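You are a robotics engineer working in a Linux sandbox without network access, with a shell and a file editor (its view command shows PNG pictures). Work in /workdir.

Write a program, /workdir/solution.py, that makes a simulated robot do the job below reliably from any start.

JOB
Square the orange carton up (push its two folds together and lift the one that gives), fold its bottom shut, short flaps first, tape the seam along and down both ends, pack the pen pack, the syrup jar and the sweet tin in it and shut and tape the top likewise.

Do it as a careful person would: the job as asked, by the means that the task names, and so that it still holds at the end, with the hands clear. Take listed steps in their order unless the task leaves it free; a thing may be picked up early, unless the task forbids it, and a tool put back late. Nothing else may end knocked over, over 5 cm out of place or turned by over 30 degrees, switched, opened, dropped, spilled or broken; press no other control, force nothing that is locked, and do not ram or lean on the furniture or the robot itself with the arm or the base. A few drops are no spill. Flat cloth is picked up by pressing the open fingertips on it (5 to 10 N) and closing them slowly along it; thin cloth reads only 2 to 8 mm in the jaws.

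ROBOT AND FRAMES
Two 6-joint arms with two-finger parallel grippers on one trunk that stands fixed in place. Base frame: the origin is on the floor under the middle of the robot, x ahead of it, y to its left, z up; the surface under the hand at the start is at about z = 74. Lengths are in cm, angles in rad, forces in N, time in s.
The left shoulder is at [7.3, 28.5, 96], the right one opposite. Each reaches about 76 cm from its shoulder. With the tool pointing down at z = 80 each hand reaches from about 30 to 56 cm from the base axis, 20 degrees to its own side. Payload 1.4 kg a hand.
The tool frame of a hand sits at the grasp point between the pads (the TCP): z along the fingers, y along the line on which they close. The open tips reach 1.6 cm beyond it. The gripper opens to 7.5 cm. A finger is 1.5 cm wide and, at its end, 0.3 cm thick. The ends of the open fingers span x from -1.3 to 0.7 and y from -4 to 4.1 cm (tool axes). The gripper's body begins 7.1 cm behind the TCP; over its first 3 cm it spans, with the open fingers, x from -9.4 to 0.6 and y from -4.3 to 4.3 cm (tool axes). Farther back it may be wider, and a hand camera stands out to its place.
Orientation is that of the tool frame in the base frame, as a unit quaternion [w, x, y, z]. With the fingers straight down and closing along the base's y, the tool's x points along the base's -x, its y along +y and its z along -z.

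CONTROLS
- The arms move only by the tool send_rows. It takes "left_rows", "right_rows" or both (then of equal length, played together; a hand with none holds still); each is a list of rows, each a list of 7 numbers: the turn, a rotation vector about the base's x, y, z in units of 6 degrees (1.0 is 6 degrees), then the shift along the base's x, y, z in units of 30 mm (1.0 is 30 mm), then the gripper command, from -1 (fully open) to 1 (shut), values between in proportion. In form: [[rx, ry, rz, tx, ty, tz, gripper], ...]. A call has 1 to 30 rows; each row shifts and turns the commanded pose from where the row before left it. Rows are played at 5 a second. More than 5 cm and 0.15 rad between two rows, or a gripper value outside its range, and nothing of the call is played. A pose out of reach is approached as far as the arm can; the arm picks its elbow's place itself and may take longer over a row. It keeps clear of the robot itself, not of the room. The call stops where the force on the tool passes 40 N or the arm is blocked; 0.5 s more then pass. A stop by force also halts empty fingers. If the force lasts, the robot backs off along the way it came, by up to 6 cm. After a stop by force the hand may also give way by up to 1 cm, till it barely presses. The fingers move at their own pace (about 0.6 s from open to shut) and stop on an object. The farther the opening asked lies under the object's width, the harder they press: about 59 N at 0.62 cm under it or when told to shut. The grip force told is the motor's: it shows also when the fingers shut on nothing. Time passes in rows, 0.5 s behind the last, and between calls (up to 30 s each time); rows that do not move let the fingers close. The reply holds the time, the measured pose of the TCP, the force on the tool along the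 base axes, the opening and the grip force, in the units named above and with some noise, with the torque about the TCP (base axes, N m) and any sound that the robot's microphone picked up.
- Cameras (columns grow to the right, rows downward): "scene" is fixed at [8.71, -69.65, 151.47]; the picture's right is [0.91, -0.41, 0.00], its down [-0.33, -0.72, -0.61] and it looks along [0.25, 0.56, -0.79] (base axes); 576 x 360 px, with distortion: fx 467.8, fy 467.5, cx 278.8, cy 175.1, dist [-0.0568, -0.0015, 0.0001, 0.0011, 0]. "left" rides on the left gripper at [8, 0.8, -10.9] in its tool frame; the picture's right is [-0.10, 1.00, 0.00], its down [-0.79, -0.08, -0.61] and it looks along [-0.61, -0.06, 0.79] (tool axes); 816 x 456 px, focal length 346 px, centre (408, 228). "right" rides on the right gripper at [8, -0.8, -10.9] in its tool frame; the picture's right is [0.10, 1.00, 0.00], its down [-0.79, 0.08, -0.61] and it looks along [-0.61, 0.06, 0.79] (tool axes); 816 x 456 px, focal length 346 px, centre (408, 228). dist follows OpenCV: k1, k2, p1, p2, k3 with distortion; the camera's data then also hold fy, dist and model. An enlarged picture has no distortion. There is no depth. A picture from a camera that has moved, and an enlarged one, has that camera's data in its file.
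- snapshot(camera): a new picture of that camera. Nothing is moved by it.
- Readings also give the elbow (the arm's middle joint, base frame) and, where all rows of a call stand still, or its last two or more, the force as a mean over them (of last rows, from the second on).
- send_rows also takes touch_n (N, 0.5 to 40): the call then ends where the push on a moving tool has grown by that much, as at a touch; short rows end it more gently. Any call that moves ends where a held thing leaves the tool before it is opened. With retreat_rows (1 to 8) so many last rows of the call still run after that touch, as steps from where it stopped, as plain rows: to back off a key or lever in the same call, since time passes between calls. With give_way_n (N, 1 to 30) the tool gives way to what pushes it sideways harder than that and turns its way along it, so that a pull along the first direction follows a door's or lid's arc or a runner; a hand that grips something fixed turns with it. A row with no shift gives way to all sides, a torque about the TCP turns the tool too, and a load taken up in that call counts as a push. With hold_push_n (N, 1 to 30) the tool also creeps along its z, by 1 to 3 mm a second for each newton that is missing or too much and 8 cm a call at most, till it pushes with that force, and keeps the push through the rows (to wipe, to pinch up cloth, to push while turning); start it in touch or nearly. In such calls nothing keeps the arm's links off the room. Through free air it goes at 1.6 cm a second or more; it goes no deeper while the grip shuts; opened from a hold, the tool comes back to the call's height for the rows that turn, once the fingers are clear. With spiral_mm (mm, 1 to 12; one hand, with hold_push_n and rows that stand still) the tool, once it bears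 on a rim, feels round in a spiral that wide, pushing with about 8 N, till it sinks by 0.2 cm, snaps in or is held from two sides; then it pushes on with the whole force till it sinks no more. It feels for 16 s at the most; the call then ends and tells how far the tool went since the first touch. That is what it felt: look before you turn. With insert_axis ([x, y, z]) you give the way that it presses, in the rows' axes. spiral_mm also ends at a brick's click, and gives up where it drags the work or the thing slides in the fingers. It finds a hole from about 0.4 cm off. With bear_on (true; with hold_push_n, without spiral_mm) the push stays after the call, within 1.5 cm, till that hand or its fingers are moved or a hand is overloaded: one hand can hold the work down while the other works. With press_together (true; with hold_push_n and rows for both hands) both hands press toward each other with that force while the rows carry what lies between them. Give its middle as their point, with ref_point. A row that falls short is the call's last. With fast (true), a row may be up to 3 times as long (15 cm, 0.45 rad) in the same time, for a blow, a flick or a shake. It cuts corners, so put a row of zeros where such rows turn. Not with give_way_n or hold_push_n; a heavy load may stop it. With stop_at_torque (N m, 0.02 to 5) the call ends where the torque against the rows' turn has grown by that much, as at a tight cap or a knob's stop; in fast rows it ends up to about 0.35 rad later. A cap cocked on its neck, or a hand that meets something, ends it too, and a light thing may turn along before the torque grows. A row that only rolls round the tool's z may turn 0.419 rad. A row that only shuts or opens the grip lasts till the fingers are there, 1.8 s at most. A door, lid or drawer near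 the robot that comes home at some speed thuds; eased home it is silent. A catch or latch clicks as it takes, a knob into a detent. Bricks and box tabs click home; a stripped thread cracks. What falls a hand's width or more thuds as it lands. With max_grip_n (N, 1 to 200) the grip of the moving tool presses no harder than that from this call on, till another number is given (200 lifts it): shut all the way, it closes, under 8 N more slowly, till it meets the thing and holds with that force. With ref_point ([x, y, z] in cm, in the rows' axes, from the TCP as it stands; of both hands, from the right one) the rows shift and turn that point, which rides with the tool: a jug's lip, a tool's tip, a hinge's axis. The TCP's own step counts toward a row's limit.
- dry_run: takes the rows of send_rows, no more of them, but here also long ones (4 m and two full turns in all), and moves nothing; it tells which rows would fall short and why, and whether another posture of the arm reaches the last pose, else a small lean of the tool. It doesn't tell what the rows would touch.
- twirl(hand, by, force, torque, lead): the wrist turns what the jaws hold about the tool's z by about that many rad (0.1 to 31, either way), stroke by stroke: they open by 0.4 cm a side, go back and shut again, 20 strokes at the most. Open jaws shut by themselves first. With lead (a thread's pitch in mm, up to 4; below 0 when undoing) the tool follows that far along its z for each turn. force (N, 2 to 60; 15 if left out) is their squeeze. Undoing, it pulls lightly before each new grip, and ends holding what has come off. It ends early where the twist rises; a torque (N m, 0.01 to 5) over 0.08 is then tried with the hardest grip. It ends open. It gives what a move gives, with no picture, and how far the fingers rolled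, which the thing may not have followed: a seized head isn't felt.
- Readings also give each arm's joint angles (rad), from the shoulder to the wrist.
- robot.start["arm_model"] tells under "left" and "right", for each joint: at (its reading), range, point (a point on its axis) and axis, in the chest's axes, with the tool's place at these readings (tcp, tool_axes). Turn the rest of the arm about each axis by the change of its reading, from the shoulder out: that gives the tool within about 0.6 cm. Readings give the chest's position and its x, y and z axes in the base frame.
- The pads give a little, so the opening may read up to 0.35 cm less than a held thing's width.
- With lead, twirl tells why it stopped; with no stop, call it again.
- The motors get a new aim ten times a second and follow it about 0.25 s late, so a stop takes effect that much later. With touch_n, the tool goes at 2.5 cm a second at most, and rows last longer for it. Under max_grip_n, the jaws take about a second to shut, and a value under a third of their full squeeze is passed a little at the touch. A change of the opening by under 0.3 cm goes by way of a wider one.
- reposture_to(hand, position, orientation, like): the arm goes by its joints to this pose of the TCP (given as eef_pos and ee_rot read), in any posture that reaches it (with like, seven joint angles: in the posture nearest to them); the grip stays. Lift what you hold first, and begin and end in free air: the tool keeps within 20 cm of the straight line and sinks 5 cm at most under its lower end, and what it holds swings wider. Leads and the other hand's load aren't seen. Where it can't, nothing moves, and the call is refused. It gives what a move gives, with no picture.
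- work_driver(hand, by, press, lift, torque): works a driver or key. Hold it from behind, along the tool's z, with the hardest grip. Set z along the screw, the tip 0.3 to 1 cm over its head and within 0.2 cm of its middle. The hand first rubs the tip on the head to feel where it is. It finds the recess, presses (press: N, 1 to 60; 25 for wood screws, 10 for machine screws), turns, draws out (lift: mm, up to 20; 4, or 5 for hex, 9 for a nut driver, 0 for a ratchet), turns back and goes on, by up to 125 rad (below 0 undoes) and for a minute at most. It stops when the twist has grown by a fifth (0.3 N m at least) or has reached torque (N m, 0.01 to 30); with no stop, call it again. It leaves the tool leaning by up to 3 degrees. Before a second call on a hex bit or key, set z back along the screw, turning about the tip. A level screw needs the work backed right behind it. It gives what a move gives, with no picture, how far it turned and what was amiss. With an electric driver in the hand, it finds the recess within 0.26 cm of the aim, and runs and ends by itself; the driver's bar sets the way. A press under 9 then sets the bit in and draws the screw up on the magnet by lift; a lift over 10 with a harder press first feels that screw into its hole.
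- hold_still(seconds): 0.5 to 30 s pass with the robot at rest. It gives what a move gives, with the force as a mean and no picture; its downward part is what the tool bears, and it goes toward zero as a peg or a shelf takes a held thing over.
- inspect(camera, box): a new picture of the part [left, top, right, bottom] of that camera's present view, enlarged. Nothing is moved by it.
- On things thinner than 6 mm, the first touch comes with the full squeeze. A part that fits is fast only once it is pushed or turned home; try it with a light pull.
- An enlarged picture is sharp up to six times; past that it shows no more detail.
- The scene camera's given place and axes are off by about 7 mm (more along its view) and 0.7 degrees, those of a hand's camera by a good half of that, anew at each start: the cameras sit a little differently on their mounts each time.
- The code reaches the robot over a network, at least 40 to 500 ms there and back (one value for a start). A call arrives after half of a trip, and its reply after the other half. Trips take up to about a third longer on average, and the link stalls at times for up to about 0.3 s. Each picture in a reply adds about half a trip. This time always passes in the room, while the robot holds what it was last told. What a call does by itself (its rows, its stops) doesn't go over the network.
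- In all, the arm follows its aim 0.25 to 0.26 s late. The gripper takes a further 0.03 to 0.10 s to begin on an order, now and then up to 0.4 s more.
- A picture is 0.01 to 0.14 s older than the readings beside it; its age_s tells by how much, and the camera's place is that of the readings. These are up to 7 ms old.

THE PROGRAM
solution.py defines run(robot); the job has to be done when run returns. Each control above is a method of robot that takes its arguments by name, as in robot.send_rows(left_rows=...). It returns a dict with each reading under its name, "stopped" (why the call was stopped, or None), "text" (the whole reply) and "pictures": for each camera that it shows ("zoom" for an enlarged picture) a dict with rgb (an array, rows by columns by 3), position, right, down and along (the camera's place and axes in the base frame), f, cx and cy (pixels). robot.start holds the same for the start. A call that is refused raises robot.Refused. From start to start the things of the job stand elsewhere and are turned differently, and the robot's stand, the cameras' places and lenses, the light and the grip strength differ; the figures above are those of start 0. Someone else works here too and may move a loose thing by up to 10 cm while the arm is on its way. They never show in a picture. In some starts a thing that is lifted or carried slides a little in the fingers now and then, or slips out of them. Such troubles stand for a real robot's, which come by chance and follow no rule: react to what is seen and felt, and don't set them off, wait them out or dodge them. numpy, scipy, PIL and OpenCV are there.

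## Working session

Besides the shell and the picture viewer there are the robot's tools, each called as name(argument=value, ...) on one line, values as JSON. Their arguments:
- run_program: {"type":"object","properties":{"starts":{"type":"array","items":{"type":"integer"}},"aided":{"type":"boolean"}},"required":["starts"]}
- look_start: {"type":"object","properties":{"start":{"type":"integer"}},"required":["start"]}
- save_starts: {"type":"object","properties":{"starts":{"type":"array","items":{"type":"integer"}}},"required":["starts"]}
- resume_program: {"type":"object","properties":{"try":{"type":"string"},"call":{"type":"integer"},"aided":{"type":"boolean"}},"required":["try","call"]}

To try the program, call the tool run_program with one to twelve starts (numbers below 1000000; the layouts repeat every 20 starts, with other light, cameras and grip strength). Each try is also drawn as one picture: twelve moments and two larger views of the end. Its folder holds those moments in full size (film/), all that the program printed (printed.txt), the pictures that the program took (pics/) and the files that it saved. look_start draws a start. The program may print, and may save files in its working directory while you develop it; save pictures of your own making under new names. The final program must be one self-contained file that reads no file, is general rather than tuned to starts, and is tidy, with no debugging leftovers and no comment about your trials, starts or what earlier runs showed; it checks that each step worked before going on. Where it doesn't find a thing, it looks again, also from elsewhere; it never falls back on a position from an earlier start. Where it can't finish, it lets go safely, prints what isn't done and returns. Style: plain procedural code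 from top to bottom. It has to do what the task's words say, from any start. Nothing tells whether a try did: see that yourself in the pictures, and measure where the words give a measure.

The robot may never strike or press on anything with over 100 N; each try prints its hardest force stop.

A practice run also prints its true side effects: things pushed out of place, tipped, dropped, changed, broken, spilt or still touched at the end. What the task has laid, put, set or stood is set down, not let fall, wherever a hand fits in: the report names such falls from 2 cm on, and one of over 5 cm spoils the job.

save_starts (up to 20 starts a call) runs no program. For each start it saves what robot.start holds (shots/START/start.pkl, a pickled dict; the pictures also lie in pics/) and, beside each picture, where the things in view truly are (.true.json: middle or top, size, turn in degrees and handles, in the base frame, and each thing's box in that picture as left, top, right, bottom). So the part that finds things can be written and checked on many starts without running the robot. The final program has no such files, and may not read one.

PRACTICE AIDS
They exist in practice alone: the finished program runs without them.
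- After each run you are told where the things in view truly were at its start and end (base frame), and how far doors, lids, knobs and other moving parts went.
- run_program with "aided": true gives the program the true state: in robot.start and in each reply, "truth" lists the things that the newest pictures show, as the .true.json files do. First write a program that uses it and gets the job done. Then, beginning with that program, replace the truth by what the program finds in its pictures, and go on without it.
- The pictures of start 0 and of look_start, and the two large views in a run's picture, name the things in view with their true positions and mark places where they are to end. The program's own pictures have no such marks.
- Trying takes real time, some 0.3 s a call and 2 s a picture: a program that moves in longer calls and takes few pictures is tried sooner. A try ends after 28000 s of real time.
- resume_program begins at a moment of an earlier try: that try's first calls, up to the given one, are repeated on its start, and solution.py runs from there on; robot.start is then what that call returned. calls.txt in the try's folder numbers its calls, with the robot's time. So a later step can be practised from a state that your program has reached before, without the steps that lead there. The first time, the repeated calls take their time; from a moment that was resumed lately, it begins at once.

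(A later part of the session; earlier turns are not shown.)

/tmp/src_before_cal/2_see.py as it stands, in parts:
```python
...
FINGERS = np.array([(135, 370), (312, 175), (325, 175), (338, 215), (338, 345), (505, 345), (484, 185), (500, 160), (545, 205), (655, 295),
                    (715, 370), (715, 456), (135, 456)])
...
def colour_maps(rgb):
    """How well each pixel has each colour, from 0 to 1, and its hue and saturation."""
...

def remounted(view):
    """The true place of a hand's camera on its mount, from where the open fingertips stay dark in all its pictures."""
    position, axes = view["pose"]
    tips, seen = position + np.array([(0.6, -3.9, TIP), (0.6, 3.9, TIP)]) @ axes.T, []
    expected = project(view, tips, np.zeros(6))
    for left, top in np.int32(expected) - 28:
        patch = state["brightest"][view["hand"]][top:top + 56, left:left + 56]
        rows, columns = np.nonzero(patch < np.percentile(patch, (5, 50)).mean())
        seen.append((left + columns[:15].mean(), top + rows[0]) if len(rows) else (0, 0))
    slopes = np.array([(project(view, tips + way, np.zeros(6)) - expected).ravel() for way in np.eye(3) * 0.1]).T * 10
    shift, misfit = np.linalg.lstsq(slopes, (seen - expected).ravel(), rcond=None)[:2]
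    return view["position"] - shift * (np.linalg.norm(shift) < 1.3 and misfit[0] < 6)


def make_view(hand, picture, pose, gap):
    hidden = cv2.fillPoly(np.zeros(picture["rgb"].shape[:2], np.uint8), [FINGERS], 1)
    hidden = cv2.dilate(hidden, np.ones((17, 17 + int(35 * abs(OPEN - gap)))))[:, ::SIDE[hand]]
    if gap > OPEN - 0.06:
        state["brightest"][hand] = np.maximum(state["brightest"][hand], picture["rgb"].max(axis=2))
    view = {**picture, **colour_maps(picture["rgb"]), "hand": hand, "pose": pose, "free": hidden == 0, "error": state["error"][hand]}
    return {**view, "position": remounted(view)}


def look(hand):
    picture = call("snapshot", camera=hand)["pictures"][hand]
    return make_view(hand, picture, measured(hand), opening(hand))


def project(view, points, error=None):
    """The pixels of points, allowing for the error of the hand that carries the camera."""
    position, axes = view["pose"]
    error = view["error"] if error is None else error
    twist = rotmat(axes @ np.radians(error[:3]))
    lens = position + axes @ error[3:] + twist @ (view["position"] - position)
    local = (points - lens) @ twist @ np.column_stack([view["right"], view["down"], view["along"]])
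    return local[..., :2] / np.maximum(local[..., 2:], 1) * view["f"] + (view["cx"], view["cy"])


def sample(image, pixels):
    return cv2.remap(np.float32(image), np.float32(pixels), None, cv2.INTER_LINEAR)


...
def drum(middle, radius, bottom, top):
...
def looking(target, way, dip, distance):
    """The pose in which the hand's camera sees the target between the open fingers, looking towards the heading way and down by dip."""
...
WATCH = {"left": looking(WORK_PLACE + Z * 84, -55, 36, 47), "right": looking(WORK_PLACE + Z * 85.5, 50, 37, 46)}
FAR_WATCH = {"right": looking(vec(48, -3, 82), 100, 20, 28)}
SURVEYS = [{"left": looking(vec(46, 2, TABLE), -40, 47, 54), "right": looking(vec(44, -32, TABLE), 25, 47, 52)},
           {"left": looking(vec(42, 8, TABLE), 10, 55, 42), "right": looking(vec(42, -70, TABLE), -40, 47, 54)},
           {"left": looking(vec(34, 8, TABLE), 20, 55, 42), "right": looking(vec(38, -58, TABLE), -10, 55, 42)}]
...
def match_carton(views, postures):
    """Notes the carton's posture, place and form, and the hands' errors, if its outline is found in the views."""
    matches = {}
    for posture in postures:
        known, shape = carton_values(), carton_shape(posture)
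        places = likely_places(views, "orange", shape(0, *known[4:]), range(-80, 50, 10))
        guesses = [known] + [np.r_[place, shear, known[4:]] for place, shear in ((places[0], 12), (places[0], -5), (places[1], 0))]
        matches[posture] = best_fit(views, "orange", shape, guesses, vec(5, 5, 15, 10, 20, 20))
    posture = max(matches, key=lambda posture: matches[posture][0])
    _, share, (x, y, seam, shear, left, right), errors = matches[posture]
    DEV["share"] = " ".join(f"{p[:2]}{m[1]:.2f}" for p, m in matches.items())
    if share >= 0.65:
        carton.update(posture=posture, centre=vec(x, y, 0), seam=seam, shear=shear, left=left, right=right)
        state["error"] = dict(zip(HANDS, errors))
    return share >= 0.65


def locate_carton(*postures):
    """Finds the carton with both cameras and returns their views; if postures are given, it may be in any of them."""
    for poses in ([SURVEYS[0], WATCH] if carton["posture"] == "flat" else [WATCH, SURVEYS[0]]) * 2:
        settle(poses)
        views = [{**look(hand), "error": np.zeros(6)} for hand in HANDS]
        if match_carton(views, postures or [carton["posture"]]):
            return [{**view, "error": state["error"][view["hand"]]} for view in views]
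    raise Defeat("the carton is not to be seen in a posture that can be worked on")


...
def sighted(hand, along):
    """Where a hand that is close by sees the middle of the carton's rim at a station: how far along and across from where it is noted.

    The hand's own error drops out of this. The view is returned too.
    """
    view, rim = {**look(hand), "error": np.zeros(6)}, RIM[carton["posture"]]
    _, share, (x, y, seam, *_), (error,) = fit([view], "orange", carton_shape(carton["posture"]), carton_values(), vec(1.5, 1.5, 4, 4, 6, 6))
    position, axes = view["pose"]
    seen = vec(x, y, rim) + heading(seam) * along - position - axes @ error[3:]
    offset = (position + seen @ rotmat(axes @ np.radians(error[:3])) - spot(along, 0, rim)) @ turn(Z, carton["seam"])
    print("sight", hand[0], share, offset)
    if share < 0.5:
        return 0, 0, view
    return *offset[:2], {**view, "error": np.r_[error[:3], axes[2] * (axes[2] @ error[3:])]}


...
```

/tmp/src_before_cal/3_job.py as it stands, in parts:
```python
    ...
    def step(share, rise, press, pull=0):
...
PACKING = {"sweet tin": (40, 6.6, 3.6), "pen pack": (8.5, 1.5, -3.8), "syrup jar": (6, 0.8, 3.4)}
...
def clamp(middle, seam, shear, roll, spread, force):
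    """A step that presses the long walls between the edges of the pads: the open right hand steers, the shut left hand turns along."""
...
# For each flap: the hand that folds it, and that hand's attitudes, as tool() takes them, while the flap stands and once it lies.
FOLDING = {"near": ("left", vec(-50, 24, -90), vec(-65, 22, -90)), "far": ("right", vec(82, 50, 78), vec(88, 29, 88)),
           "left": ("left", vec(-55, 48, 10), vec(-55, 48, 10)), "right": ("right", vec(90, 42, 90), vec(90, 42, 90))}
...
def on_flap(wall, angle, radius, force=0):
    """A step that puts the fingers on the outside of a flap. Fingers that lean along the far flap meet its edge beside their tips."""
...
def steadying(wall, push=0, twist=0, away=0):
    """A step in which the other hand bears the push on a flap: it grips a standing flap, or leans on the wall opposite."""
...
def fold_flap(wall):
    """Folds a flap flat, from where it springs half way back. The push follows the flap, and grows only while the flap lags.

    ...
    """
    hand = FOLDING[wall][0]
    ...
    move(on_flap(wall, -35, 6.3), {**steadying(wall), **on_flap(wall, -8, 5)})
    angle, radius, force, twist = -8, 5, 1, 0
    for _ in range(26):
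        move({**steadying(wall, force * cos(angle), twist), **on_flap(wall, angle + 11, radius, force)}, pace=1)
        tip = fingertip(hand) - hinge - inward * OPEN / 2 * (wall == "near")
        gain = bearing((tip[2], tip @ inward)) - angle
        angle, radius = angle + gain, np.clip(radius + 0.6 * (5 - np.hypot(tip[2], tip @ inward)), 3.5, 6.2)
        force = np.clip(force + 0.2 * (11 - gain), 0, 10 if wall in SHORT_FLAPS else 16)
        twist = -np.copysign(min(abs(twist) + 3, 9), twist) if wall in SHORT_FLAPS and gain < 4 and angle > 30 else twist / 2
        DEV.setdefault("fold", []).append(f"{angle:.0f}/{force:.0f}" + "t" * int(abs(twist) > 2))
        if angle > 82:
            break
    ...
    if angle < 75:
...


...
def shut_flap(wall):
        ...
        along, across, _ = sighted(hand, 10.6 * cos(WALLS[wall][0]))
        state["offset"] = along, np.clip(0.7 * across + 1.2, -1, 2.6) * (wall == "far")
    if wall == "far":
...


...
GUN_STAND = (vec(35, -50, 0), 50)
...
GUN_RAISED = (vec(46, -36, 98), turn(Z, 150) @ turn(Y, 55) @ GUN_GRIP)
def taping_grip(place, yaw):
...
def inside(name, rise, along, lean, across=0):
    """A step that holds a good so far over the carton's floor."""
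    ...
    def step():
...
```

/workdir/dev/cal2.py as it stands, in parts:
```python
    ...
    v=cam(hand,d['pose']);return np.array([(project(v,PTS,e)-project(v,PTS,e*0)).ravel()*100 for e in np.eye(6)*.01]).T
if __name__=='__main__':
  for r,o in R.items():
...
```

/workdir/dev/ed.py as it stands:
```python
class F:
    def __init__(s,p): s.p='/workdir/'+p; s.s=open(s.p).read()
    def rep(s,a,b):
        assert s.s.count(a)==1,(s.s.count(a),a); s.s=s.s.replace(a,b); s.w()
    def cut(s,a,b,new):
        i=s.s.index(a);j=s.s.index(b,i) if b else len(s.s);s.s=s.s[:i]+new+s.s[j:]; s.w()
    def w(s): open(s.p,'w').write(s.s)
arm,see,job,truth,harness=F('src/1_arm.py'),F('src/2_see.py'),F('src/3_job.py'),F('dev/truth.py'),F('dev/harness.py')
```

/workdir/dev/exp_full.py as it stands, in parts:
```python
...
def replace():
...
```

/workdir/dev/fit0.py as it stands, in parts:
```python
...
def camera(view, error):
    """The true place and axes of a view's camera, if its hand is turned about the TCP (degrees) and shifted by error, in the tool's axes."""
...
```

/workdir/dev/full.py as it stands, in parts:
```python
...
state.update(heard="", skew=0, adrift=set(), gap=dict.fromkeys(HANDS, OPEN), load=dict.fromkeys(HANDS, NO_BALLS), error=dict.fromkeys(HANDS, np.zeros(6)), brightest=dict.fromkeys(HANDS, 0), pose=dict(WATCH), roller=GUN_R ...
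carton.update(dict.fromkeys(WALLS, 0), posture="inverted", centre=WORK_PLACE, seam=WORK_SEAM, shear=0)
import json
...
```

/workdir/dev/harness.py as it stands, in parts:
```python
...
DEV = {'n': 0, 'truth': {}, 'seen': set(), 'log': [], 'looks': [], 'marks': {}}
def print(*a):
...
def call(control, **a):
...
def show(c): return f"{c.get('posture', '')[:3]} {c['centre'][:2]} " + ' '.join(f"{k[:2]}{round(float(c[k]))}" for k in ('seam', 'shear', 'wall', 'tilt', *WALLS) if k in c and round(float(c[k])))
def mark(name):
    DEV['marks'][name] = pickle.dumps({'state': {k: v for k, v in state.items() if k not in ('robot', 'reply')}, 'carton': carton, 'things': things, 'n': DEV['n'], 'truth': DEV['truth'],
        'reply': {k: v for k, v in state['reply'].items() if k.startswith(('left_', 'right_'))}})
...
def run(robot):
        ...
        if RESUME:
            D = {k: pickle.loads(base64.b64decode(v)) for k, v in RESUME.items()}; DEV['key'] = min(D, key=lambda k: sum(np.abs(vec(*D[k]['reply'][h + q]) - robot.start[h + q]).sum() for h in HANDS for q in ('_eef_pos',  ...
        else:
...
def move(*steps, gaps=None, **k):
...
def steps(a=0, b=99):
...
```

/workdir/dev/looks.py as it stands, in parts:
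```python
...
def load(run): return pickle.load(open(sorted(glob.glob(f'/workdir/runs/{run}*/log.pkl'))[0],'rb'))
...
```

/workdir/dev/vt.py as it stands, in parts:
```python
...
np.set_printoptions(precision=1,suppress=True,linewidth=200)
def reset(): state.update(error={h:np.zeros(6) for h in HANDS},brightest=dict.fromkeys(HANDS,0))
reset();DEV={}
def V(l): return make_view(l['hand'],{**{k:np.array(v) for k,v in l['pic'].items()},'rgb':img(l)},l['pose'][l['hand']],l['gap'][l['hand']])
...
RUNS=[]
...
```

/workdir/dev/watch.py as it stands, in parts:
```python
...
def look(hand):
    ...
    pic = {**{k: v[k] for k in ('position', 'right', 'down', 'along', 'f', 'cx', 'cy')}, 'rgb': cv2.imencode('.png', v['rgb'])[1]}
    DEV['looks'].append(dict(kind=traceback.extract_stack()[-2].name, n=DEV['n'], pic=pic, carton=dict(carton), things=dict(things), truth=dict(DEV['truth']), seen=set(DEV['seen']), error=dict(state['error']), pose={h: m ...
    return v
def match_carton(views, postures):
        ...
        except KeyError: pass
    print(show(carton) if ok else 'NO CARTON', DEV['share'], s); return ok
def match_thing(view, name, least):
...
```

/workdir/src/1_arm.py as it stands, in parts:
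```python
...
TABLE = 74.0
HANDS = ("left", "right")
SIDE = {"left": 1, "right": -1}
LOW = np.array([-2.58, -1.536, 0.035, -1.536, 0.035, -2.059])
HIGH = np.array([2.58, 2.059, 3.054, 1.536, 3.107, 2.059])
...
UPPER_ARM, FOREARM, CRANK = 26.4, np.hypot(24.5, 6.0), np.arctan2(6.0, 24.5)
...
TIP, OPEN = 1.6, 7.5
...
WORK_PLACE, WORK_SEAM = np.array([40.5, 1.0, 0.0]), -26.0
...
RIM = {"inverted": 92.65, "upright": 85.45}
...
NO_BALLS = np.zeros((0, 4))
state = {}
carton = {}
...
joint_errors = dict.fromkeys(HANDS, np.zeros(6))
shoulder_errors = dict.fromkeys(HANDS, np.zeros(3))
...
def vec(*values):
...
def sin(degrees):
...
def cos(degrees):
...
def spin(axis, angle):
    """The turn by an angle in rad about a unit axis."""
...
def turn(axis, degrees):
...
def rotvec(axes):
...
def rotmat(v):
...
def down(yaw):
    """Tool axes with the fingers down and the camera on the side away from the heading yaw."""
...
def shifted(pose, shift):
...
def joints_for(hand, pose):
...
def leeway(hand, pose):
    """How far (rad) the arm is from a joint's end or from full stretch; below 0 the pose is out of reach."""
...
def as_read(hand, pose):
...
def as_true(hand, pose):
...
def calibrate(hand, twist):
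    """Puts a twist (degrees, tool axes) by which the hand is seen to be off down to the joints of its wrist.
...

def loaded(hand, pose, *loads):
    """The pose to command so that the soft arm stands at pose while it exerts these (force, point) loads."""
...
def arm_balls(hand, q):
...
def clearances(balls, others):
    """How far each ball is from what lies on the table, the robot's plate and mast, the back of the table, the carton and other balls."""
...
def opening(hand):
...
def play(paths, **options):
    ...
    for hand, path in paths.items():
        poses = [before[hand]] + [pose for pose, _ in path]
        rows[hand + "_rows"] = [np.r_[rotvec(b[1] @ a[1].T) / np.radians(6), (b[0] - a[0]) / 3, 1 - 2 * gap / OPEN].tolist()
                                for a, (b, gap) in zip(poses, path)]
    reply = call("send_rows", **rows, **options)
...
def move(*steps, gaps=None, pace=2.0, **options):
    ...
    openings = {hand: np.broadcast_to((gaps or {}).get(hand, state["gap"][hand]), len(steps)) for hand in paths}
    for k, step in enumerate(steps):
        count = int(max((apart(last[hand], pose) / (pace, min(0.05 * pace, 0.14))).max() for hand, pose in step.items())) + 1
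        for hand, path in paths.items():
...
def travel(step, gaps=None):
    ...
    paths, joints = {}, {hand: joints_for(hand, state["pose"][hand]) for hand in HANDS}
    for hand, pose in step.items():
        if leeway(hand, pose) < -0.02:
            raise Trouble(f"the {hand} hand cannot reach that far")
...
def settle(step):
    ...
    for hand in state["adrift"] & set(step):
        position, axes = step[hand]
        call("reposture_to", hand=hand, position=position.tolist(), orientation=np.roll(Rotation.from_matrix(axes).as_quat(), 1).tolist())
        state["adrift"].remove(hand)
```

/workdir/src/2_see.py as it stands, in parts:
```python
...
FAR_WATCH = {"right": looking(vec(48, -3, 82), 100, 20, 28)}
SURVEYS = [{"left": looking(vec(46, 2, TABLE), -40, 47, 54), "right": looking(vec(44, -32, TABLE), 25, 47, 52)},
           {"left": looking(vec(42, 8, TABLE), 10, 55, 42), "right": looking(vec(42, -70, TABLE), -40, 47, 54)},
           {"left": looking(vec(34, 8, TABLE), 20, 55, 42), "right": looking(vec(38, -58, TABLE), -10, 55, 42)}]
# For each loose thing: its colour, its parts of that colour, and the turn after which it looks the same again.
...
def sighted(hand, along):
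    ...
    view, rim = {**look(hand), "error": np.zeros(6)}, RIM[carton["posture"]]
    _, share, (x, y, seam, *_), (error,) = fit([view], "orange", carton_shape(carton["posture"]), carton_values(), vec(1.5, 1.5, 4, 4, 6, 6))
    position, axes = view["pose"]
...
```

```bash
cd /workdir && cat dev/full.py; cat > dev/margins2.py <<'E'
from full import *
def setd(d):
    for h in HANDS:
        joint_errors[h]=np.radians([0,0,0,*d]);home=vec(45,30*SIDE[h],85),down(0);shoulder_errors[h]=shoulder_errors[h]+home[0]-as_true(h,home)[0]
DS=((0,0,0),(5,2.5,1.5),(5,-2.5,1.5),(-5.5,2.5,-1.5),(-5.5,-2.5,1.5))
def rep(name,steps):
    o=[]
    for d in DS:
        setd(d);M=[]
        for i,s in enumerate(steps()):
            for h,p in s.items():
                q=joints_for(h,p);m=np.r_[q-LOW,HIGH-q,q[2]-CRANK-.15];M.append((m.min(),m.argmin(),h[0],i))
        m,k,h,i=min(M);o.append('%5.2f %s%s#%d'%(m,h,('-+s'[k//6])+str(k%6+1),i))
    print('%-22s'%name,*o,sep=' | ')
def carr(before,posture,start,seam,hand):
    half = {"tube": 10.85, "inverted": 13.1, "on end": 10.85, "upright": 9.5};turning=before!=posture;b=9.5 if posture=='on end' else half[before]
    def hold(share, rise, spread=0, force=6):
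        angle = 90 * share * turning
        middle = start + (WORK_PLACE - start) * share + Z * (TABLE + rise + b * cos(angle) + half[posture] * sin(angle))
        return {hand:clamp(middle, seam + (WORK_SEAM - seam) * share, 0, angle - 32 * turning, spread, 0)[hand]}
    return lambda:[hold(0,0,4.3)]+[hold(s,2.5) for s in np.linspace(0,1,5)]+[hold(1,0,4.3)]
if __name__=='__main__':
    state['skew']=0;carton.update(centre=WORK_PLACE,seam=WORK_SEAM,posture='upright')
    for h in HANDS:
        rep('watch '+h,lambda:[{h:WATCH[h]}]);rep('surveys',lambda:[{h:s[h]} for s in SURVEYS])
        rep('upend',carr('tube','inverted',vec(38,-3,0),0,h));rep('onend',carr('inverted','on end',WORK_PLACE,-26,h));rep('upright',carr('on end','upright',WORK_PLACE,-26,h));rep('inv',carr('inverted','inverted',WORK_PLACE,-26,h))
    rep('far',lambda:[FAR_WATCH])
    for n,(lean,along,across) in PACKING.items():
        rep(n,lambda:[inside(n,*at) for at in ((22, along / 2 + 1, 28), (14.5, along / 2 + 1, 16 + lean / 3), (13.5, along + 0.5, 12 + lean / 2),(10.5, along + 0.7, lean), (6, along, lean), (3.5, along, lean, across),(-1.5,along+.9,lean,across))])
    rep('gun',lambda:[{'right':p} for p in (GUN_RAISED,taping_grip(*GUN_STAND),shifted(taping_grip(*GUN_STAND),Z*7))])
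E
./py dev/margins2.py
```

```text
# all three source files, offline
import glob,numpy as np
np.set_printoptions(precision=1,suppress=True,linewidth=200)
DEV={}
for f in sorted(glob.glob('/workdir/src/*.py')): exec(open(f).read())
state.update(heard="", skew=0, adrift=set(), gap=dict.fromkeys(HANDS, OPEN), load=dict.fromkeys(HANDS, NO_BALLS), error=dict.fromkeys(HANDS, np.zeros(6)), brightest=dict.fromkeys(HANDS, 0), pose=dict(WATCH), roller=GUN_ROLLER, trim=np.zeros(3), offset=(0,0))
carton.update(dict.fromkeys(WALLS, 0), posture="inverted", centre=WORK_PLACE, seam=WORK_SEAM, shear=0)
import json
def layout(s):
    T={}
    for f in glob.glob(f'/workdir/shots/{s}/pics/*.true.json')+glob.glob(f'/workdir/shots/{s+20}/pics/*.true.json'):
        J=json.load(open(f)); T.update({x['name']:x for x in (J if isinstance(J,list) else J['things'])})
    return T
watch left             |  0.21 l+4#0 |  0.27 l+4#0 |  0.24 l+4#0 |  0.16 l+4#0 |  0.14 l+4#0
surveys                |  0.16 l+4#0 |  0.22 l+4#0 |  0.21 l+4#0 |  0.09 l+4#0 |  0.08 l+4#0
upend                  |  0.15 l+4#6 |  0.27 l+3#0 |  0.25 l+6#6 | -0.00 l+4#6 |  0.00 l+4#6
onend                  |  0.19 l+6#0 |  0.27 l+6#0 |  0.18 l+6#0 |  0.05 l+4#6 | -0.00 l+4#6
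upright                |  0.19 l+6#0 |  0.27 l+6#0 |  0.18 l+6#0 |  0.09 l+4#6 |  0.03 l+4#6
inv                    |  0.19 l+6#0 |  0.26 l+6#0 |  0.18 l+6#0 |  0.20 l+6#0 |  0.16 l+6#0
watch right            |  0.23 r+4#0 |  0.27 r+4#0 |  0.29 r+4#0 |  0.15 r+4#0 |  0.17 r+4#0
surveys                |  0.05 r+4#0 |  0.08 r+4#0 |  0.08 r+4#0 | -0.00 r+4#0 |  0.00 r+4#0
upend                  |  0.26 r-5#6 |  0.21 r-5#6 |  0.31 r-5#6 |  0.21 r-5#6 |  0.31 r-5#6
onend                  |  0.15 r+3#0 |  0.07 r+3#0 |  0.10 r+3#0 |  0.21 r+3#0 |  0.24 r+3#0
upright                |  0.16 r+3#0 |  0.08 r+3#0 |  0.12 r+3#0 |  0.21 r-5#6 |  0.25 r+3#0
inv                    |  0.44 r+3#0 |  0.37 r+3#0 |  0.39 r+3#0 |  0.52 r+3#0 |  0.53 r+3#0
far                    |  0.28 r+4#0 |  0.40 r-6#0 |  0.44 r+4#0 |  0.06 r+4#0 |  0.09 r+4#0
sweet tin              |  0.51 l+4#0 |  0.60 l+4#0 |  0.63 l+4#0 |  0.34 l+4#0 |  0.39 l+4#0
pen pack               |  0.37 l+4#3 |  0.49 l+4#3 |  0.53 l+4#3 |  0.14 l+4#3 |  0.22 l+4#3
syrup jar              |  0.27 l+4#3 |  0.39 l+4#3 |  0.43 l+4#3 | -0.01 l+4#3 |  0.10 l+4#3
gun                    |  0.64 r+6#1 |  0.73 r+6#1 |  0.70 r+6#1 |  0.58 r+6#1 |  0.60 r+6#1
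```

```bash
cd /workdir && cat > /tmp/e.py <<'E'
from ed import *
arm.rep('''def loaded(hand, pose, *loads):''','''def eased(step):
    """The step, with a hand pitched a little about its TCP if its wrist cannot bend that far."""
    joints = {hand: joints_for(hand, pose) for hand, pose in step.items()}
    return {hand: (step[hand][0], spin(spin(Z, q[0]) @ Y, np.clip(HIGH[3] - q[3], -0.1, 0)) @ step[hand][1]) for hand, q in joints.items()}


def loaded(hand, pose, *loads):''')
arm.rep('''        poses = [before[hand]] + [pose for pose, _ in path]
        rows[hand + "_rows"] = [np.r_[rotvec(b[1] @ a[1].T) / np.radians(6), (b[0] - a[0]) / 3, 1 - 2 * gap / OPEN].tolist()
                                for a, (b, gap) in zip(poses, path)]''','''        poses = [as_read(hand, before[hand])] + [as_read(hand, pose) for pose, _ in path]
        rows[hand + "_rows"] = [np.r_[rotvec(b[1] @ a[1].T) / np.radians(6), (b[0] - a[0]) / 3, 1 - 2 * gap / OPEN].tolist()
                                for a, b, (_, gap) in zip(poses, poses[1:], path)]''')
arm.rep("    for k, step in enumerate(steps):\n","    for k, step in enumerate(map(eased, steps)):\n")
arm.rep("    for hand, pose in step.items():\n        if leeway","    for hand, pose in eased(step).items():\n        if leeway")
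arm.rep("        position, axes = step[hand]\n","        position, axes = as_read(hand, state[\"pose\"][hand])\n")
see.cut('def remounted','def sample','''def remounted(view):
    """The true place of a hand's camera on its mount, from where the open fingertips stay dark in all its pictures."""
    position, axes = view["pose"]
    tips, seen = position + np.array([(0.6, -3.9, TIP), (0.6, 3.9, TIP)]) @ axes.T, []
    expected = project(view, tips)
    for left, top in np.int32(expected) - 28:
        patch = state["brightest"][view["hand"]][top:top + 56, left:left + 56]
        rows, columns = np.nonzero(patch < np.percentile(patch, (5, 50)).mean())
        seen.append((left + columns[:15].mean(), top + rows[0]) if len(rows) else (0, 0))
    slopes = np.array([(project(view, tips + way) - expected).ravel() for way in axes.T * 0.1]).T * 10
    shift, misfit = np.linalg.lstsq(slopes, (seen - expected).ravel(), rcond=None)[:2]
    return view["mount"] - shift * (np.linalg.norm(shift) < 1.3 and misfit[0] < 6)


def make_view(hand, picture, read, gap):
    hidden = cv2.fillPoly(np.zeros(picture["rgb"].shape[:2], np.uint8), [FINGERS], 1)
    hidden = cv2.dilate(hidden, np.ones((17, 17 + int(35 * abs(OPEN - gap)))))[:, ::SIDE[hand]]
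    if gap > OPEN - 0.06:
        state["brightest"][hand] = np.maximum(state["brightest"][hand], picture["rgb"].max(axis=2))
    view = {**picture, **colour_maps(picture["rgb"]), "hand": hand, "pose": as_true(hand, read), "free": hidden == 0, "error": np.zeros(6),
            "mount": (picture["position"] - read[0]) @ read[1], "frame": read[1].T @ np.column_stack([picture[key] for key in ("right", "down", "along")])}
    return {**view, "mount": remounted(view)}


def look(hand):
    picture = call("snapshot", camera=hand)["pictures"][hand]
    return make_view(hand, picture, reading(hand), opening(hand))


def project(view, points, error=None):
    """The pixels of points, allowing for the error of the hand that carries the camera."""
    position, axes = view["pose"]
    error = view["error"] if error is None else error
    local = (((points - position) @ axes - error[3:]) @ rotmat(np.radians(error[:3])) - view["mount"]) @ view["frame"]
    return local[..., :2] / np.maximum(local[..., 2:], 1) * view["f"] + (view["cx"], view["cy"])


''')
see.rep('''        state["error"] = dict(zip(HANDS, errors))
''','''        for view, error in zip(views, errors):
            view["error"] = error
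            calibrate(view["hand"], error[:3] * (1 if posture == "flat" else 0.5))
''')
see.rep('''        views = [{**look(hand), "error": np.zeros(6)} for hand in HANDS]''','''        views = [look(hand) for hand in HANDS]''')
see.rep('''            return [{**view, "error": state["error"][view["hand"]]} for view in views]''','''            return views''')
see.rep('''{**look(hand), "error": np.zeros(6)}, RIM''','''look(hand), RIM''')
job.rep('''error=dict.fromkeys(HANDS, np.zeros(6)), ''','')
E
./py /tmp/e.py; grep -n 'state\["error"\]\|state\[.error' src/*.py dev/harness.py dev/watch.py | cut -c1-80; sed -i "s/error=dict(state\['error'\]), pose={h: measured(h) for h in HANDS}/cal=(dict(joint_errors), dict(shoulder_errors)), pose={h: reading(h) for h in HANDS}/" dev/watch.py
cat > dev/caltrace.py <<'E'
from vt import *
import pickle
from multiprocessing import Pool
def one(r):
    reset();L=load(r)['looks'];out=[];state['pose']=dict(WATCH)
    for h in HANDS: joint_errors[h]=np.zeros(6);shoulder_errors[h]=np.zeros(3)
    global reading
    for i,l in enumerate(L):
        if 'true' not in l:
            if i<14: V(l)
            continue
        if len(out)>=int(sys.argv[2]): break
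        reading=lambda h:l['pose'][h]
        carton.update(l['carton']);t=l['true']
        ok=match_carton([V(L[i-1]),V(l)],[t['posture']])
        out.append((t['posture'],DEV['share'],((carton['centre']-t['centre'])@turn(Z,t['seam']))[:2],carton['seam']-t['seam'],carton['shear']-t['shear'],*[np.degrees(joint_errors[h][3:]) for h in HANDS]))
    return r,out
if __name__=='__main__':
    R=dict(Pool(2).map(one,[r for r in RUNS if re.match(sys.argv[1],r)]));pickle.dump(R,open('/tmp/caltrace.pkl','wb'))
    T={(r[4:],h):x for r,h,x in pickle.load(open('/tmp/caltrue.pkl','rb'))}
    for r,o in R.items():
        print(r,*[T[r[4:],h][3:6] for h in HANDS if (r[4:],h) in T])
        for x in o: print('  ',x[1],x[2],'%.1f %.1f'%x[3:5],*x[5:])
E
time ./py dev/caltrace.py '079_start(21|25|47|54)' 15
```

```text
dev/watch.py:5:    DEV['looks'].append(dict(kind=traceback.extract_stack()[-2].nmultiprocessing.pool.RemoteTraceback: 
"""
Traceback (most recent call last):
  File "/workdir/dev/caltrace.py", line 15, in one
    ok=match_carton([V(L[i-1]),V(l)],[t['posture']])
  File "<string>", line 225, in match_carton
  File "<string>", line 189, in calibrate
  File "<string>", line 280, in measured
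  File "<string>", line 276, in reading
KeyError: 'reply'
"""

The above exception was the direct cause of the following exception:

Traceback (most recent call last):
  File "/workdir/dev/caltrace.py", line 19, in <module>
    R=dict(Pool(2).map(one,[r for r in RUNS if re.match(sys.argv[1],r)]));pickle.dump(R,open('/tmp/caltrace.pkl','wb'))
           ~~~~~~~~~~~^^^^^^^^^^^^^^^^^^^^^^^^^^^^^^^^^^^^^^^^^^^^^^^^^^
KeyError: 'reply'

real	0m1.857s
user	0m2.443s
sys	0m0.331s
```

```bash
cd /workdir && sed -i "s/    global reading/    import vt/; s/        reading=lambda/        vt.reading=lambda/" dev/caltrace.py && time ./py dev/caltrace.py '079_start(21|25|47|54)' 15
```

```text
079_start21 [-3.4 -0.2 -1.6] [-5.6  0.1 -2.2]
   fl0.97 [-0.   1.3] -0.4 0.0 [-3.3 -0.5 -1.8] [-4.5  0.2 -1. ]
   fl0.97 [-0.2  0.3] -0.1 0.0 [-3.  -0.8 -2.2] [-4.5  0.3 -1.3]
   fl0.98 [ 0. -0.] -0.8 -12.0 [-2.8 -0.7 -2. ] [-4.7  0.  -1.3]
   tu0.96 [ 0.2 -0.2] -0.4 0.1 [-3.  -0.4 -2.5] [-4.9  0.4 -1.5]
   in0.97 [ 0.3 -0. ] 0.4 -0.8 [-3.1 -0.3 -3. ] [-5.1  0.6 -1.4]
   in0.97 [ 0.2 -0. ] 0.0 -1.1 [-3.1 -0.2 -3.2] [-5.   0.7 -1.6]
   in0.97 [ 0.1 -0. ] 0.1 -0.9 [-3.1 -0.2 -3.4] [-5.   0.8 -1.7]
   in0.98 [ 0.4 -0. ] 1.0 -1.2 [-3.3 -0.1 -3.7] [-5.2  1.  -1.5]
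   in0.98 [ 0.3 -0. ] 1.1 -0.5 [-3.3 -0.1 -3.7] [-5.2  0.9 -1.4]
   in0.96 [ 0.3 -0. ] 0.1 -0.8 [-3.4 -0.1 -3.6] [-5.1  0.9 -1.6]
   in0.98 [0.2 0. ] -0.1 -0.7 [-3.3 -0.2 -3.5] [-5.1  0.8 -1.8]
   in0.94 [0.1 0.3] -0.0 -1.3 [-3.2 -0.6 -3.5] [-5.1  0.7 -2. ]
   in0.94 [0.2 0.1] 0.1 -0.7 [-3.1 -0.5 -3.7] [-5.   0.7 -2.1]
   in0.92 [0.1 0.3] 0.8 -0.5 [-3.1 -0.4 -3.8] [-5.   0.6 -2.2]
   in0.93 [0.1 0.2] 0.1 -0.5 [-3.1 -0.4 -3.8] [-5.   0.6 -2.2]
079_start25 [-4.1  1.7 -0.7] [ 4.4 -2.1 -0.4]
   fl0.98 [ 0.1 -0.2] -0.0 0.0 [-3.9  1.5 -0.2] [ 5.7 -2.4  1. ]
   fl0.97 [0.5 0.8] 0.3 0.0 [-4.2 -0.1 -1. ] [ 6.1 -2.8  0.5]
   fl0.99 [0.2 0.4] 0.6 -0.0 [-3.6  0.9 -1.7] [ 5.5 -2.5  0.5]
   tu0.97 [0.2 0. ] 0.8 0.4 [-4.1  1.  -1.9] [ 4.9 -2.   0.7]
   in0.97 [0.2 0.2] 0.5 0.3 [-4.2  0.9 -2. ] [ 4.7 -1.7  0.8]
   in0.94 [0.2 0.4] 1.1 -0.3 [-4.3  1.  -2.1] [ 4.5 -1.6  0.8]
   in0.97 [0.1 0.2] 0.9 -0.8 [-4.4  1.1 -2.5] [ 4.5 -1.4  0.9]
   in0.96 [0.2 0.3] 0.6 -0.7 [-4.4  1.2 -2.6] [ 4.4 -1.4  0.9]
   in0.97 [0.1 0.2] 0.5 -0.7 [-4.5  1.2 -2.8] [ 4.5 -1.3  0.8]
   in0.97 [0.2 0.3] 0.3 -0.6 [-4.5  1.2 -2.7] [ 4.4 -1.3  0.9]
   in0.96 [0.  0.3] 1.2 -0.7 [-4.5  1.1 -2.7] [ 4.5 -1.3  0.8]
   in0.96 [0.1 0.3] 0.9 -0.7 [-4.5  1.2 -2.8] [ 4.4 -1.3  0.8]
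   in0.97 [0.1 0.3] 1.1 -0.7 [-4.5  1.2 -2.8] [ 4.5 -1.2  0.8]
   in0.97 [0.2 0.3] 0.5 -0.7 [-4.5  1.2 -2.8] [ 4.4 -1.4  0.8]
   in0.97 [0.1 0.3] 0.9 -0.8 [-4.5  1.2 -2.9] [ 4.5 -1.3  0.8]
079_start47 [ 2.8  0.6 -1.1] [1.7 0.2 1.5]
   fl0.64 [13.1 15.6] -20.0 0.0 [0. 0. 0.] [0. 0. 0.]
   fl0.85 [1.2 0.3] 0.4 0.0 [ 2.4 -0.9 -1.8] [0.7 1.  1.8]
   fl0.68 [-0.2 -0.1] -0.8 -12.0 [ 2.7 -0.4 -1.3] [ 2.3 -0.   1.9]
   fl0.98 [0.  0.1] -0.7 0.0 [ 3.6 -0.7 -1.6] [ 2.6 -0.4  2.7]
   fl0.97 [0.1 0.1] 0.2 0.0 [ 3.4  0.2 -1.5] [ 2.7 -0.3  2.6]
   tu0.99 [ 0.1 -0.1] -0.6 0.3 [ 3.   0.5 -1.6] [2.2 0.4 2.4]
   in0.96 [ 0.1 -0.3] -0.2 -0.6 [ 3.1  0.6 -2. ] [2.3 1.  2.3]
   in0.95 [ 0.1 -0.3] 0.4 -1.1 [ 3.   0.8 -2.2] [2.3 1.4 2.1]
   in0.96 [ 0.1 -0.2] 0.4 -0.7 [ 3.   0.8 -2.4] [2.4 1.4 2. ]
   in0.97 [ 0.1 -0.1] 0.1 -0.2 [ 3.1  0.7 -2.4] [2.4 1.4 1.9]
   in0.96 [ 0.1 -0.1] 1.0 -0.1 [ 3.   0.7 -2.5] [2.4 1.4 1.8]
   in0.96 [ 0.3 -0.1] 0.6 -0.3 [ 3.   0.7 -2.5] [2.3 1.4 1.7]
   in0.96 [ 0.1 -0.1] 0.1 -0.5 [ 3.   0.6 -2.7] [2.4 1.4 1.7]
   in0.97 [ 0.1 -0. ] 1.0 -0.3 [ 3.1  0.7 -2.6] [2.4 1.3 1.6]
   in0.97 [0.1 0. ] 1.0 -0.0 [ 3.1  0.7 -2.6] [2.4 1.3 1.6]
079_start54 [-4.4 -2.3  0.8] [ 0.5  1.7 -0.2]
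   fl0.97 [-0.   0.5] -0.5 0.0 [-3.3 -2.5  0.7] [ 1.8  1.9 -0.2]
   fl0.98 [ 0.2 -0. ] -1.3 -0.0 [-4.2 -3.3  1.2] [1.3 2.5 1. ]
   fl0.98 [-0.1  0.1] -1.0 0.0 [-3.6 -2.5  1.8] [1.6 1.7 0.8]
   tu0.97 [ 0.1 -0.1] -0.5 0.5 [-3.9 -2.4  1.7] [1.2 1.8 0.6]
   in0.97 [0.3 0.1] -0.2 0.1 [-4.  -2.7  1.5] [0.9 2.1 0.5]
   in0.95 [0.3 0.2] -0.2 -0.4 [-3.9 -2.8  1.2] [0.8 2.3 0.5]
   in0.90 [0.3 0.2] 0.7 -0.7 [-3.9 -2.8  1. ] [0.8 2.3 0.2]
   in0.95 [0.4 0. ] 0.3 -0.8 [-3.9 -2.8  0.8] [0.8 2.4 0.2]
   in0.94 [ 0.4 -0.1] 0.2 -1.1 [-4.  -2.8  0.6] [0.8 2.5 0.2]
   in0.91 [0.5 0.1] 0.4 -1.0 [-4.  -2.8  0.4] [ 0.6  2.4 -0. ]
   in0.88 [-0.   0.4] 0.8 -0.6 [-3.8 -3.   0.3] [ 0.7  2.4 -0.1]
   in0.89 [0.  0.4] 0.4 -0.5 [-3.7 -3.   0.1] [ 0.8  2.3 -0.3]
   on0.96 [0.  0.3] 0.1 -0.9 [-3.8 -2.8  0.1] [ 0.7  2.2 -0.5]
   up0.95 [0.5 0.4] 0.4 -0.2 [-4.2 -2.9  0. ] [ 0.3  2.3 -0.2]
   up0.95 [0.5 0.4] 0.4 -0.2 [-4.5 -3.   0.1] [ 0.1  2.4 -0.1]
real	0m22.724s
user	0m43.144s
sys	0m0.582s
```

```bash
cd /workdir && cat > /tmp/e.py <<'E'
from ed import *
see.rep('''        for view, error in zip(views, errors):
            view["error"] = error
            calibrate(view["hand"], error[:3] * (1 if posture == "flat" else 0.5))
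''','''        state["sightings"] += share > 0.8
        for view, error in zip(views, errors):
            view["error"] = error
            calibrate(view["hand"], error[:3] * (share > 0.8) * 1.3 / (state["sightings"] + 0.3))
''')
job.rep('heard="", skew=0,','heard="", sightings=0, skew=0,')
E
./py /tmp/e.py; sed -i 's/def reset(): state.update(/def reset(): state.update(sightings=0,/' dev/vt.py; cat > dev/cover.py <<'E'
from full import *
def cam(hand,pose):
    s=SIDE[hand];hid=cv2.dilate(cv2.fillPoly(np.zeros((456,816),np.uint8),[FINGERS],1),np.ones((17,17)))[:,::s]
    return dict(pose=pose,mount=vec(8,.8*s,-10.9),frame=np.column_stack([vec(-.1*s,1,0),vec(-.79,-.08*s,-.61),vec(-.61,-.06*s,.79)]),f=346,cx=408,cy=228,error=np.zeros(6),free=hid==0)
def sees(v,p,r=3):
    return sample(v['free'],project(v,drum(p,r,0,3.8)[None])).min()>.9
if __name__=='__main__':
    extra=[looking(vec(28,4,TABLE),-70,55,40)]
    P=[s['left'] for s in SURVEYS]+extra;Vs=[cam('left',p) for p in P]
    for p in P: print(p[0],leeway('left',p),clearances(arm_balls('left',joints_for('left',p)),NO_BALLS).min(1))
    for x in range(66,12,-4): print(x,*['%-4s'%''.join(str(k) for k,v in enumerate(Vs) if sees(v,vec(x,y,TABLE))) for y in range(40,-20,-4)])
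    for dip,d in((47,52),(44,52),(44,50),(42,50)):
        p=looking(vec(44,-32,TABLE),25,dip,d);print(dip,d,p[0],leeway('right',p),clearances(arm_balls('right',joints_for('right',p)),NO_BALLS).min(1))
    print([leeway('right',s['right']) for s in SURVEYS])
E
./py dev/cover.py; ./lg 079_start40 . | head -30
```

```text
[ 25.9  18.9 105. ] 0.15995980092580098 [25.5 14.2 16.  39.2 10.4 92.5]
[27.4  5.4 98.6] 0.22268717868328092 [19.  12.5 14.2 34.3 -1.1 92.5]
[20.1  2.9 98.6] 0.19735019093159512 [19.   6.2 11.2 40.1  3.5 92.5]
[23.3 16.8 96.9] 0.3406609545266055 [17.3  5.5 14.9 35.1  5.6 92.5]
66 0    0    0    0    0    0    1    13   13   13   3         0    0    0   
62 0    0    0    0    0    02   12   123  123  13        0    0    0    0   
58 0    0    0    0    02   02   123  123  123  13   0    0    0    0    0   
54      0    0    0    0    023  23   123  123  1    0    0    0    0    0   
50           0    0    0    03   23   123  123  01   0    0    0    0    0   
46 1    1         0    0    03   023  123  012  01   0    0    0         12  
42 1    1    1         0    03   03   023  012  01   0    0         1    12  
38 1    1    1    1    1    03   03   02   012  012  0         1    123  123 
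34 12   1    1    1    1    1    03   01   012  012  01   13   13   123  123 
30 2    12   12   12   1    1    13   013  0123 0123 0123 123  123  123  123 
26 2    12   12   2    2    2    3    3    023  023  023  023  023  023  023 
22 2    2    2    2    2    2    23   23   23   02   02   0    0    0    0   
18      2    2    2    2    2    2    3    3         0    0    0    0    0   
14           2                        3    3              0    0    0    0   
47 52 [ 21.4 -42.5 103.6] 0.05007705351975833 [24.  11.1 11.6 41.7 34.1 92.5]
44 52 [ 20.  -43.2 102.2] 0.08196034914206929 [22.7  9.4 10.3 42.  35.2 92.5]
44 50 [ 21.4 -42.6 100.8] 0.16082374904587748 [21.3  8.7 10.6 40.1 33.7 92.5]
42 50 [ 20.5 -43.  100. ] 0.18005916764895624 [20.4  7.6  9.8 40.2 34.4 92.5]
[np.float64(0.05007705351975833), np.float64(0.17669019303170064), np.float64(0.2565399484745472)]
#### 079_start40
#0@0|3 fla [31.4 -25.1] se-1 sh12 fl0.95 E[-0.1 -0.1] -1 0|5 pen 38,1,-4 .93 E0.6|5 jar NOT .00 |5 tin 33,19 .85 E0.4|5 gun 30,-61,5 .93 E0.1|7 jar NOT .00 |9 jar NOT .56 |11 jar NOT .00 |13 jar NOT .00 |15 jar NOT .56 |15 EXC Defeat(the syrup jar cannot be found) [experiment:1598, steps:1575, survey:1470, find:673]|
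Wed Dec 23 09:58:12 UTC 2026
```

```bash
cd /workdir && cat > /tmp/e.py <<'E'
from ed import *
see.rep('25, 47, 52)','25, 44, 50)')
see.rep('''looking(vec(38, -58, TABLE), -10, 55, 42)}]''','''looking(vec(38, -58, TABLE), -10, 55, 42)},
           {"left": looking(vec(28, 4, TABLE), -70, 55, 40), "right": looking(vec(28, -58, TABLE), -70, 55, 40)}]''')
see.rep("vec(1.5, 1.5, 4, 4, 6, 6))","vec(1.5, 1.5, 4, 4, 6, 6), 0.5)")
job.rep('''    angle, radius, force, twist = -8, 5, 1, 0
    for _ in range(26):
        move({**steadying(wall, force * cos(angle), twist), **on_flap(wall, angle + 11, radius, force)}, pace=1)
''','''    angle, radius, force, twist = -8, 5, 1, 0
    squaring = np.clip(carton["shear"], -6, 6) * (wall == "near")
    for _ in range(26):
        try:
            move({**steadying(wall, min(force * cos(angle), 8), squaring + twist), **on_flap(wall, angle + 11, radius, force)}, pace=1)
        except Trouble:
            if angle < 65:
                raise
''')
job.rep("gain < 4 and angle > 30 else","gain < 4 and (angle > 30 or force > 7) else")
job.rep("vec(-65, 22, -90)","vec(-56, 24, -90)")
job.rep('''np.clip(0.7 * across + 1.2, -1, 2.6) * (wall == "far")''','''(np.clip(across, -1.2, 1.2) + 0.6) * (wall == "far")''')
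E
./py /tmp/e.py; ./py - <<'E' 2>&1 | tail -3
E
cat > /tmp/t.py <<'E'
from full import *
p=SURVEYS[3]['right'];print(p[0],leeway('right',p),clearances(arm_balls('right',joints_for('right',p)),NO_BALLS).min(1))
E
./py /tmp/t.py; grep -h "sight r" runs/079*/log.txt | awk '{print $5,$6,$7,$8}' | tr -d '[]' | awk '{a+=$1;b+=$2;c+=$3;n++} END{print a/n,b/n,c/n}'
python3 - <<'E'
s=open('/workdir/dev/watch.py').read()
s=s.replace("    print(show(carton) if ok else 'NO CARTON', DEV['share'], s)","    if state['sightings'] in (1, 6): print('cal', *[np.degrees(joint_errors[h][3:]) for h in HANDS])\n    print(show(carton) if ok else 'NO CARTON', DEV['share'], s)")
open('/workdir/dev/watch.py','w').write(s)
s=open('/workdir/dev/harness.py').read()
s=s.replace("'carton': carton, 'things': things, 'n'","'carton': carton, 'things': things, 'cal': (joint_errors, shoulder_errors), 'n'").replace("things.update(d['things']); DEV","things.update(d['things']); joint_errors.update(d['cal'][0]); shoulder_errors.update(d['cal'][1]); DEV")
open('/workdir/dev/harness.py','w').write(s)
E
echo "def experiment(): steps()" | ./mk
```

```text
[ 23.3 -45.2  96.9] 0.351419301315564 [17.3  5.7 15.2 34.7 33.  92.5]
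-0.0548387 -0.270968 0.0741935
```

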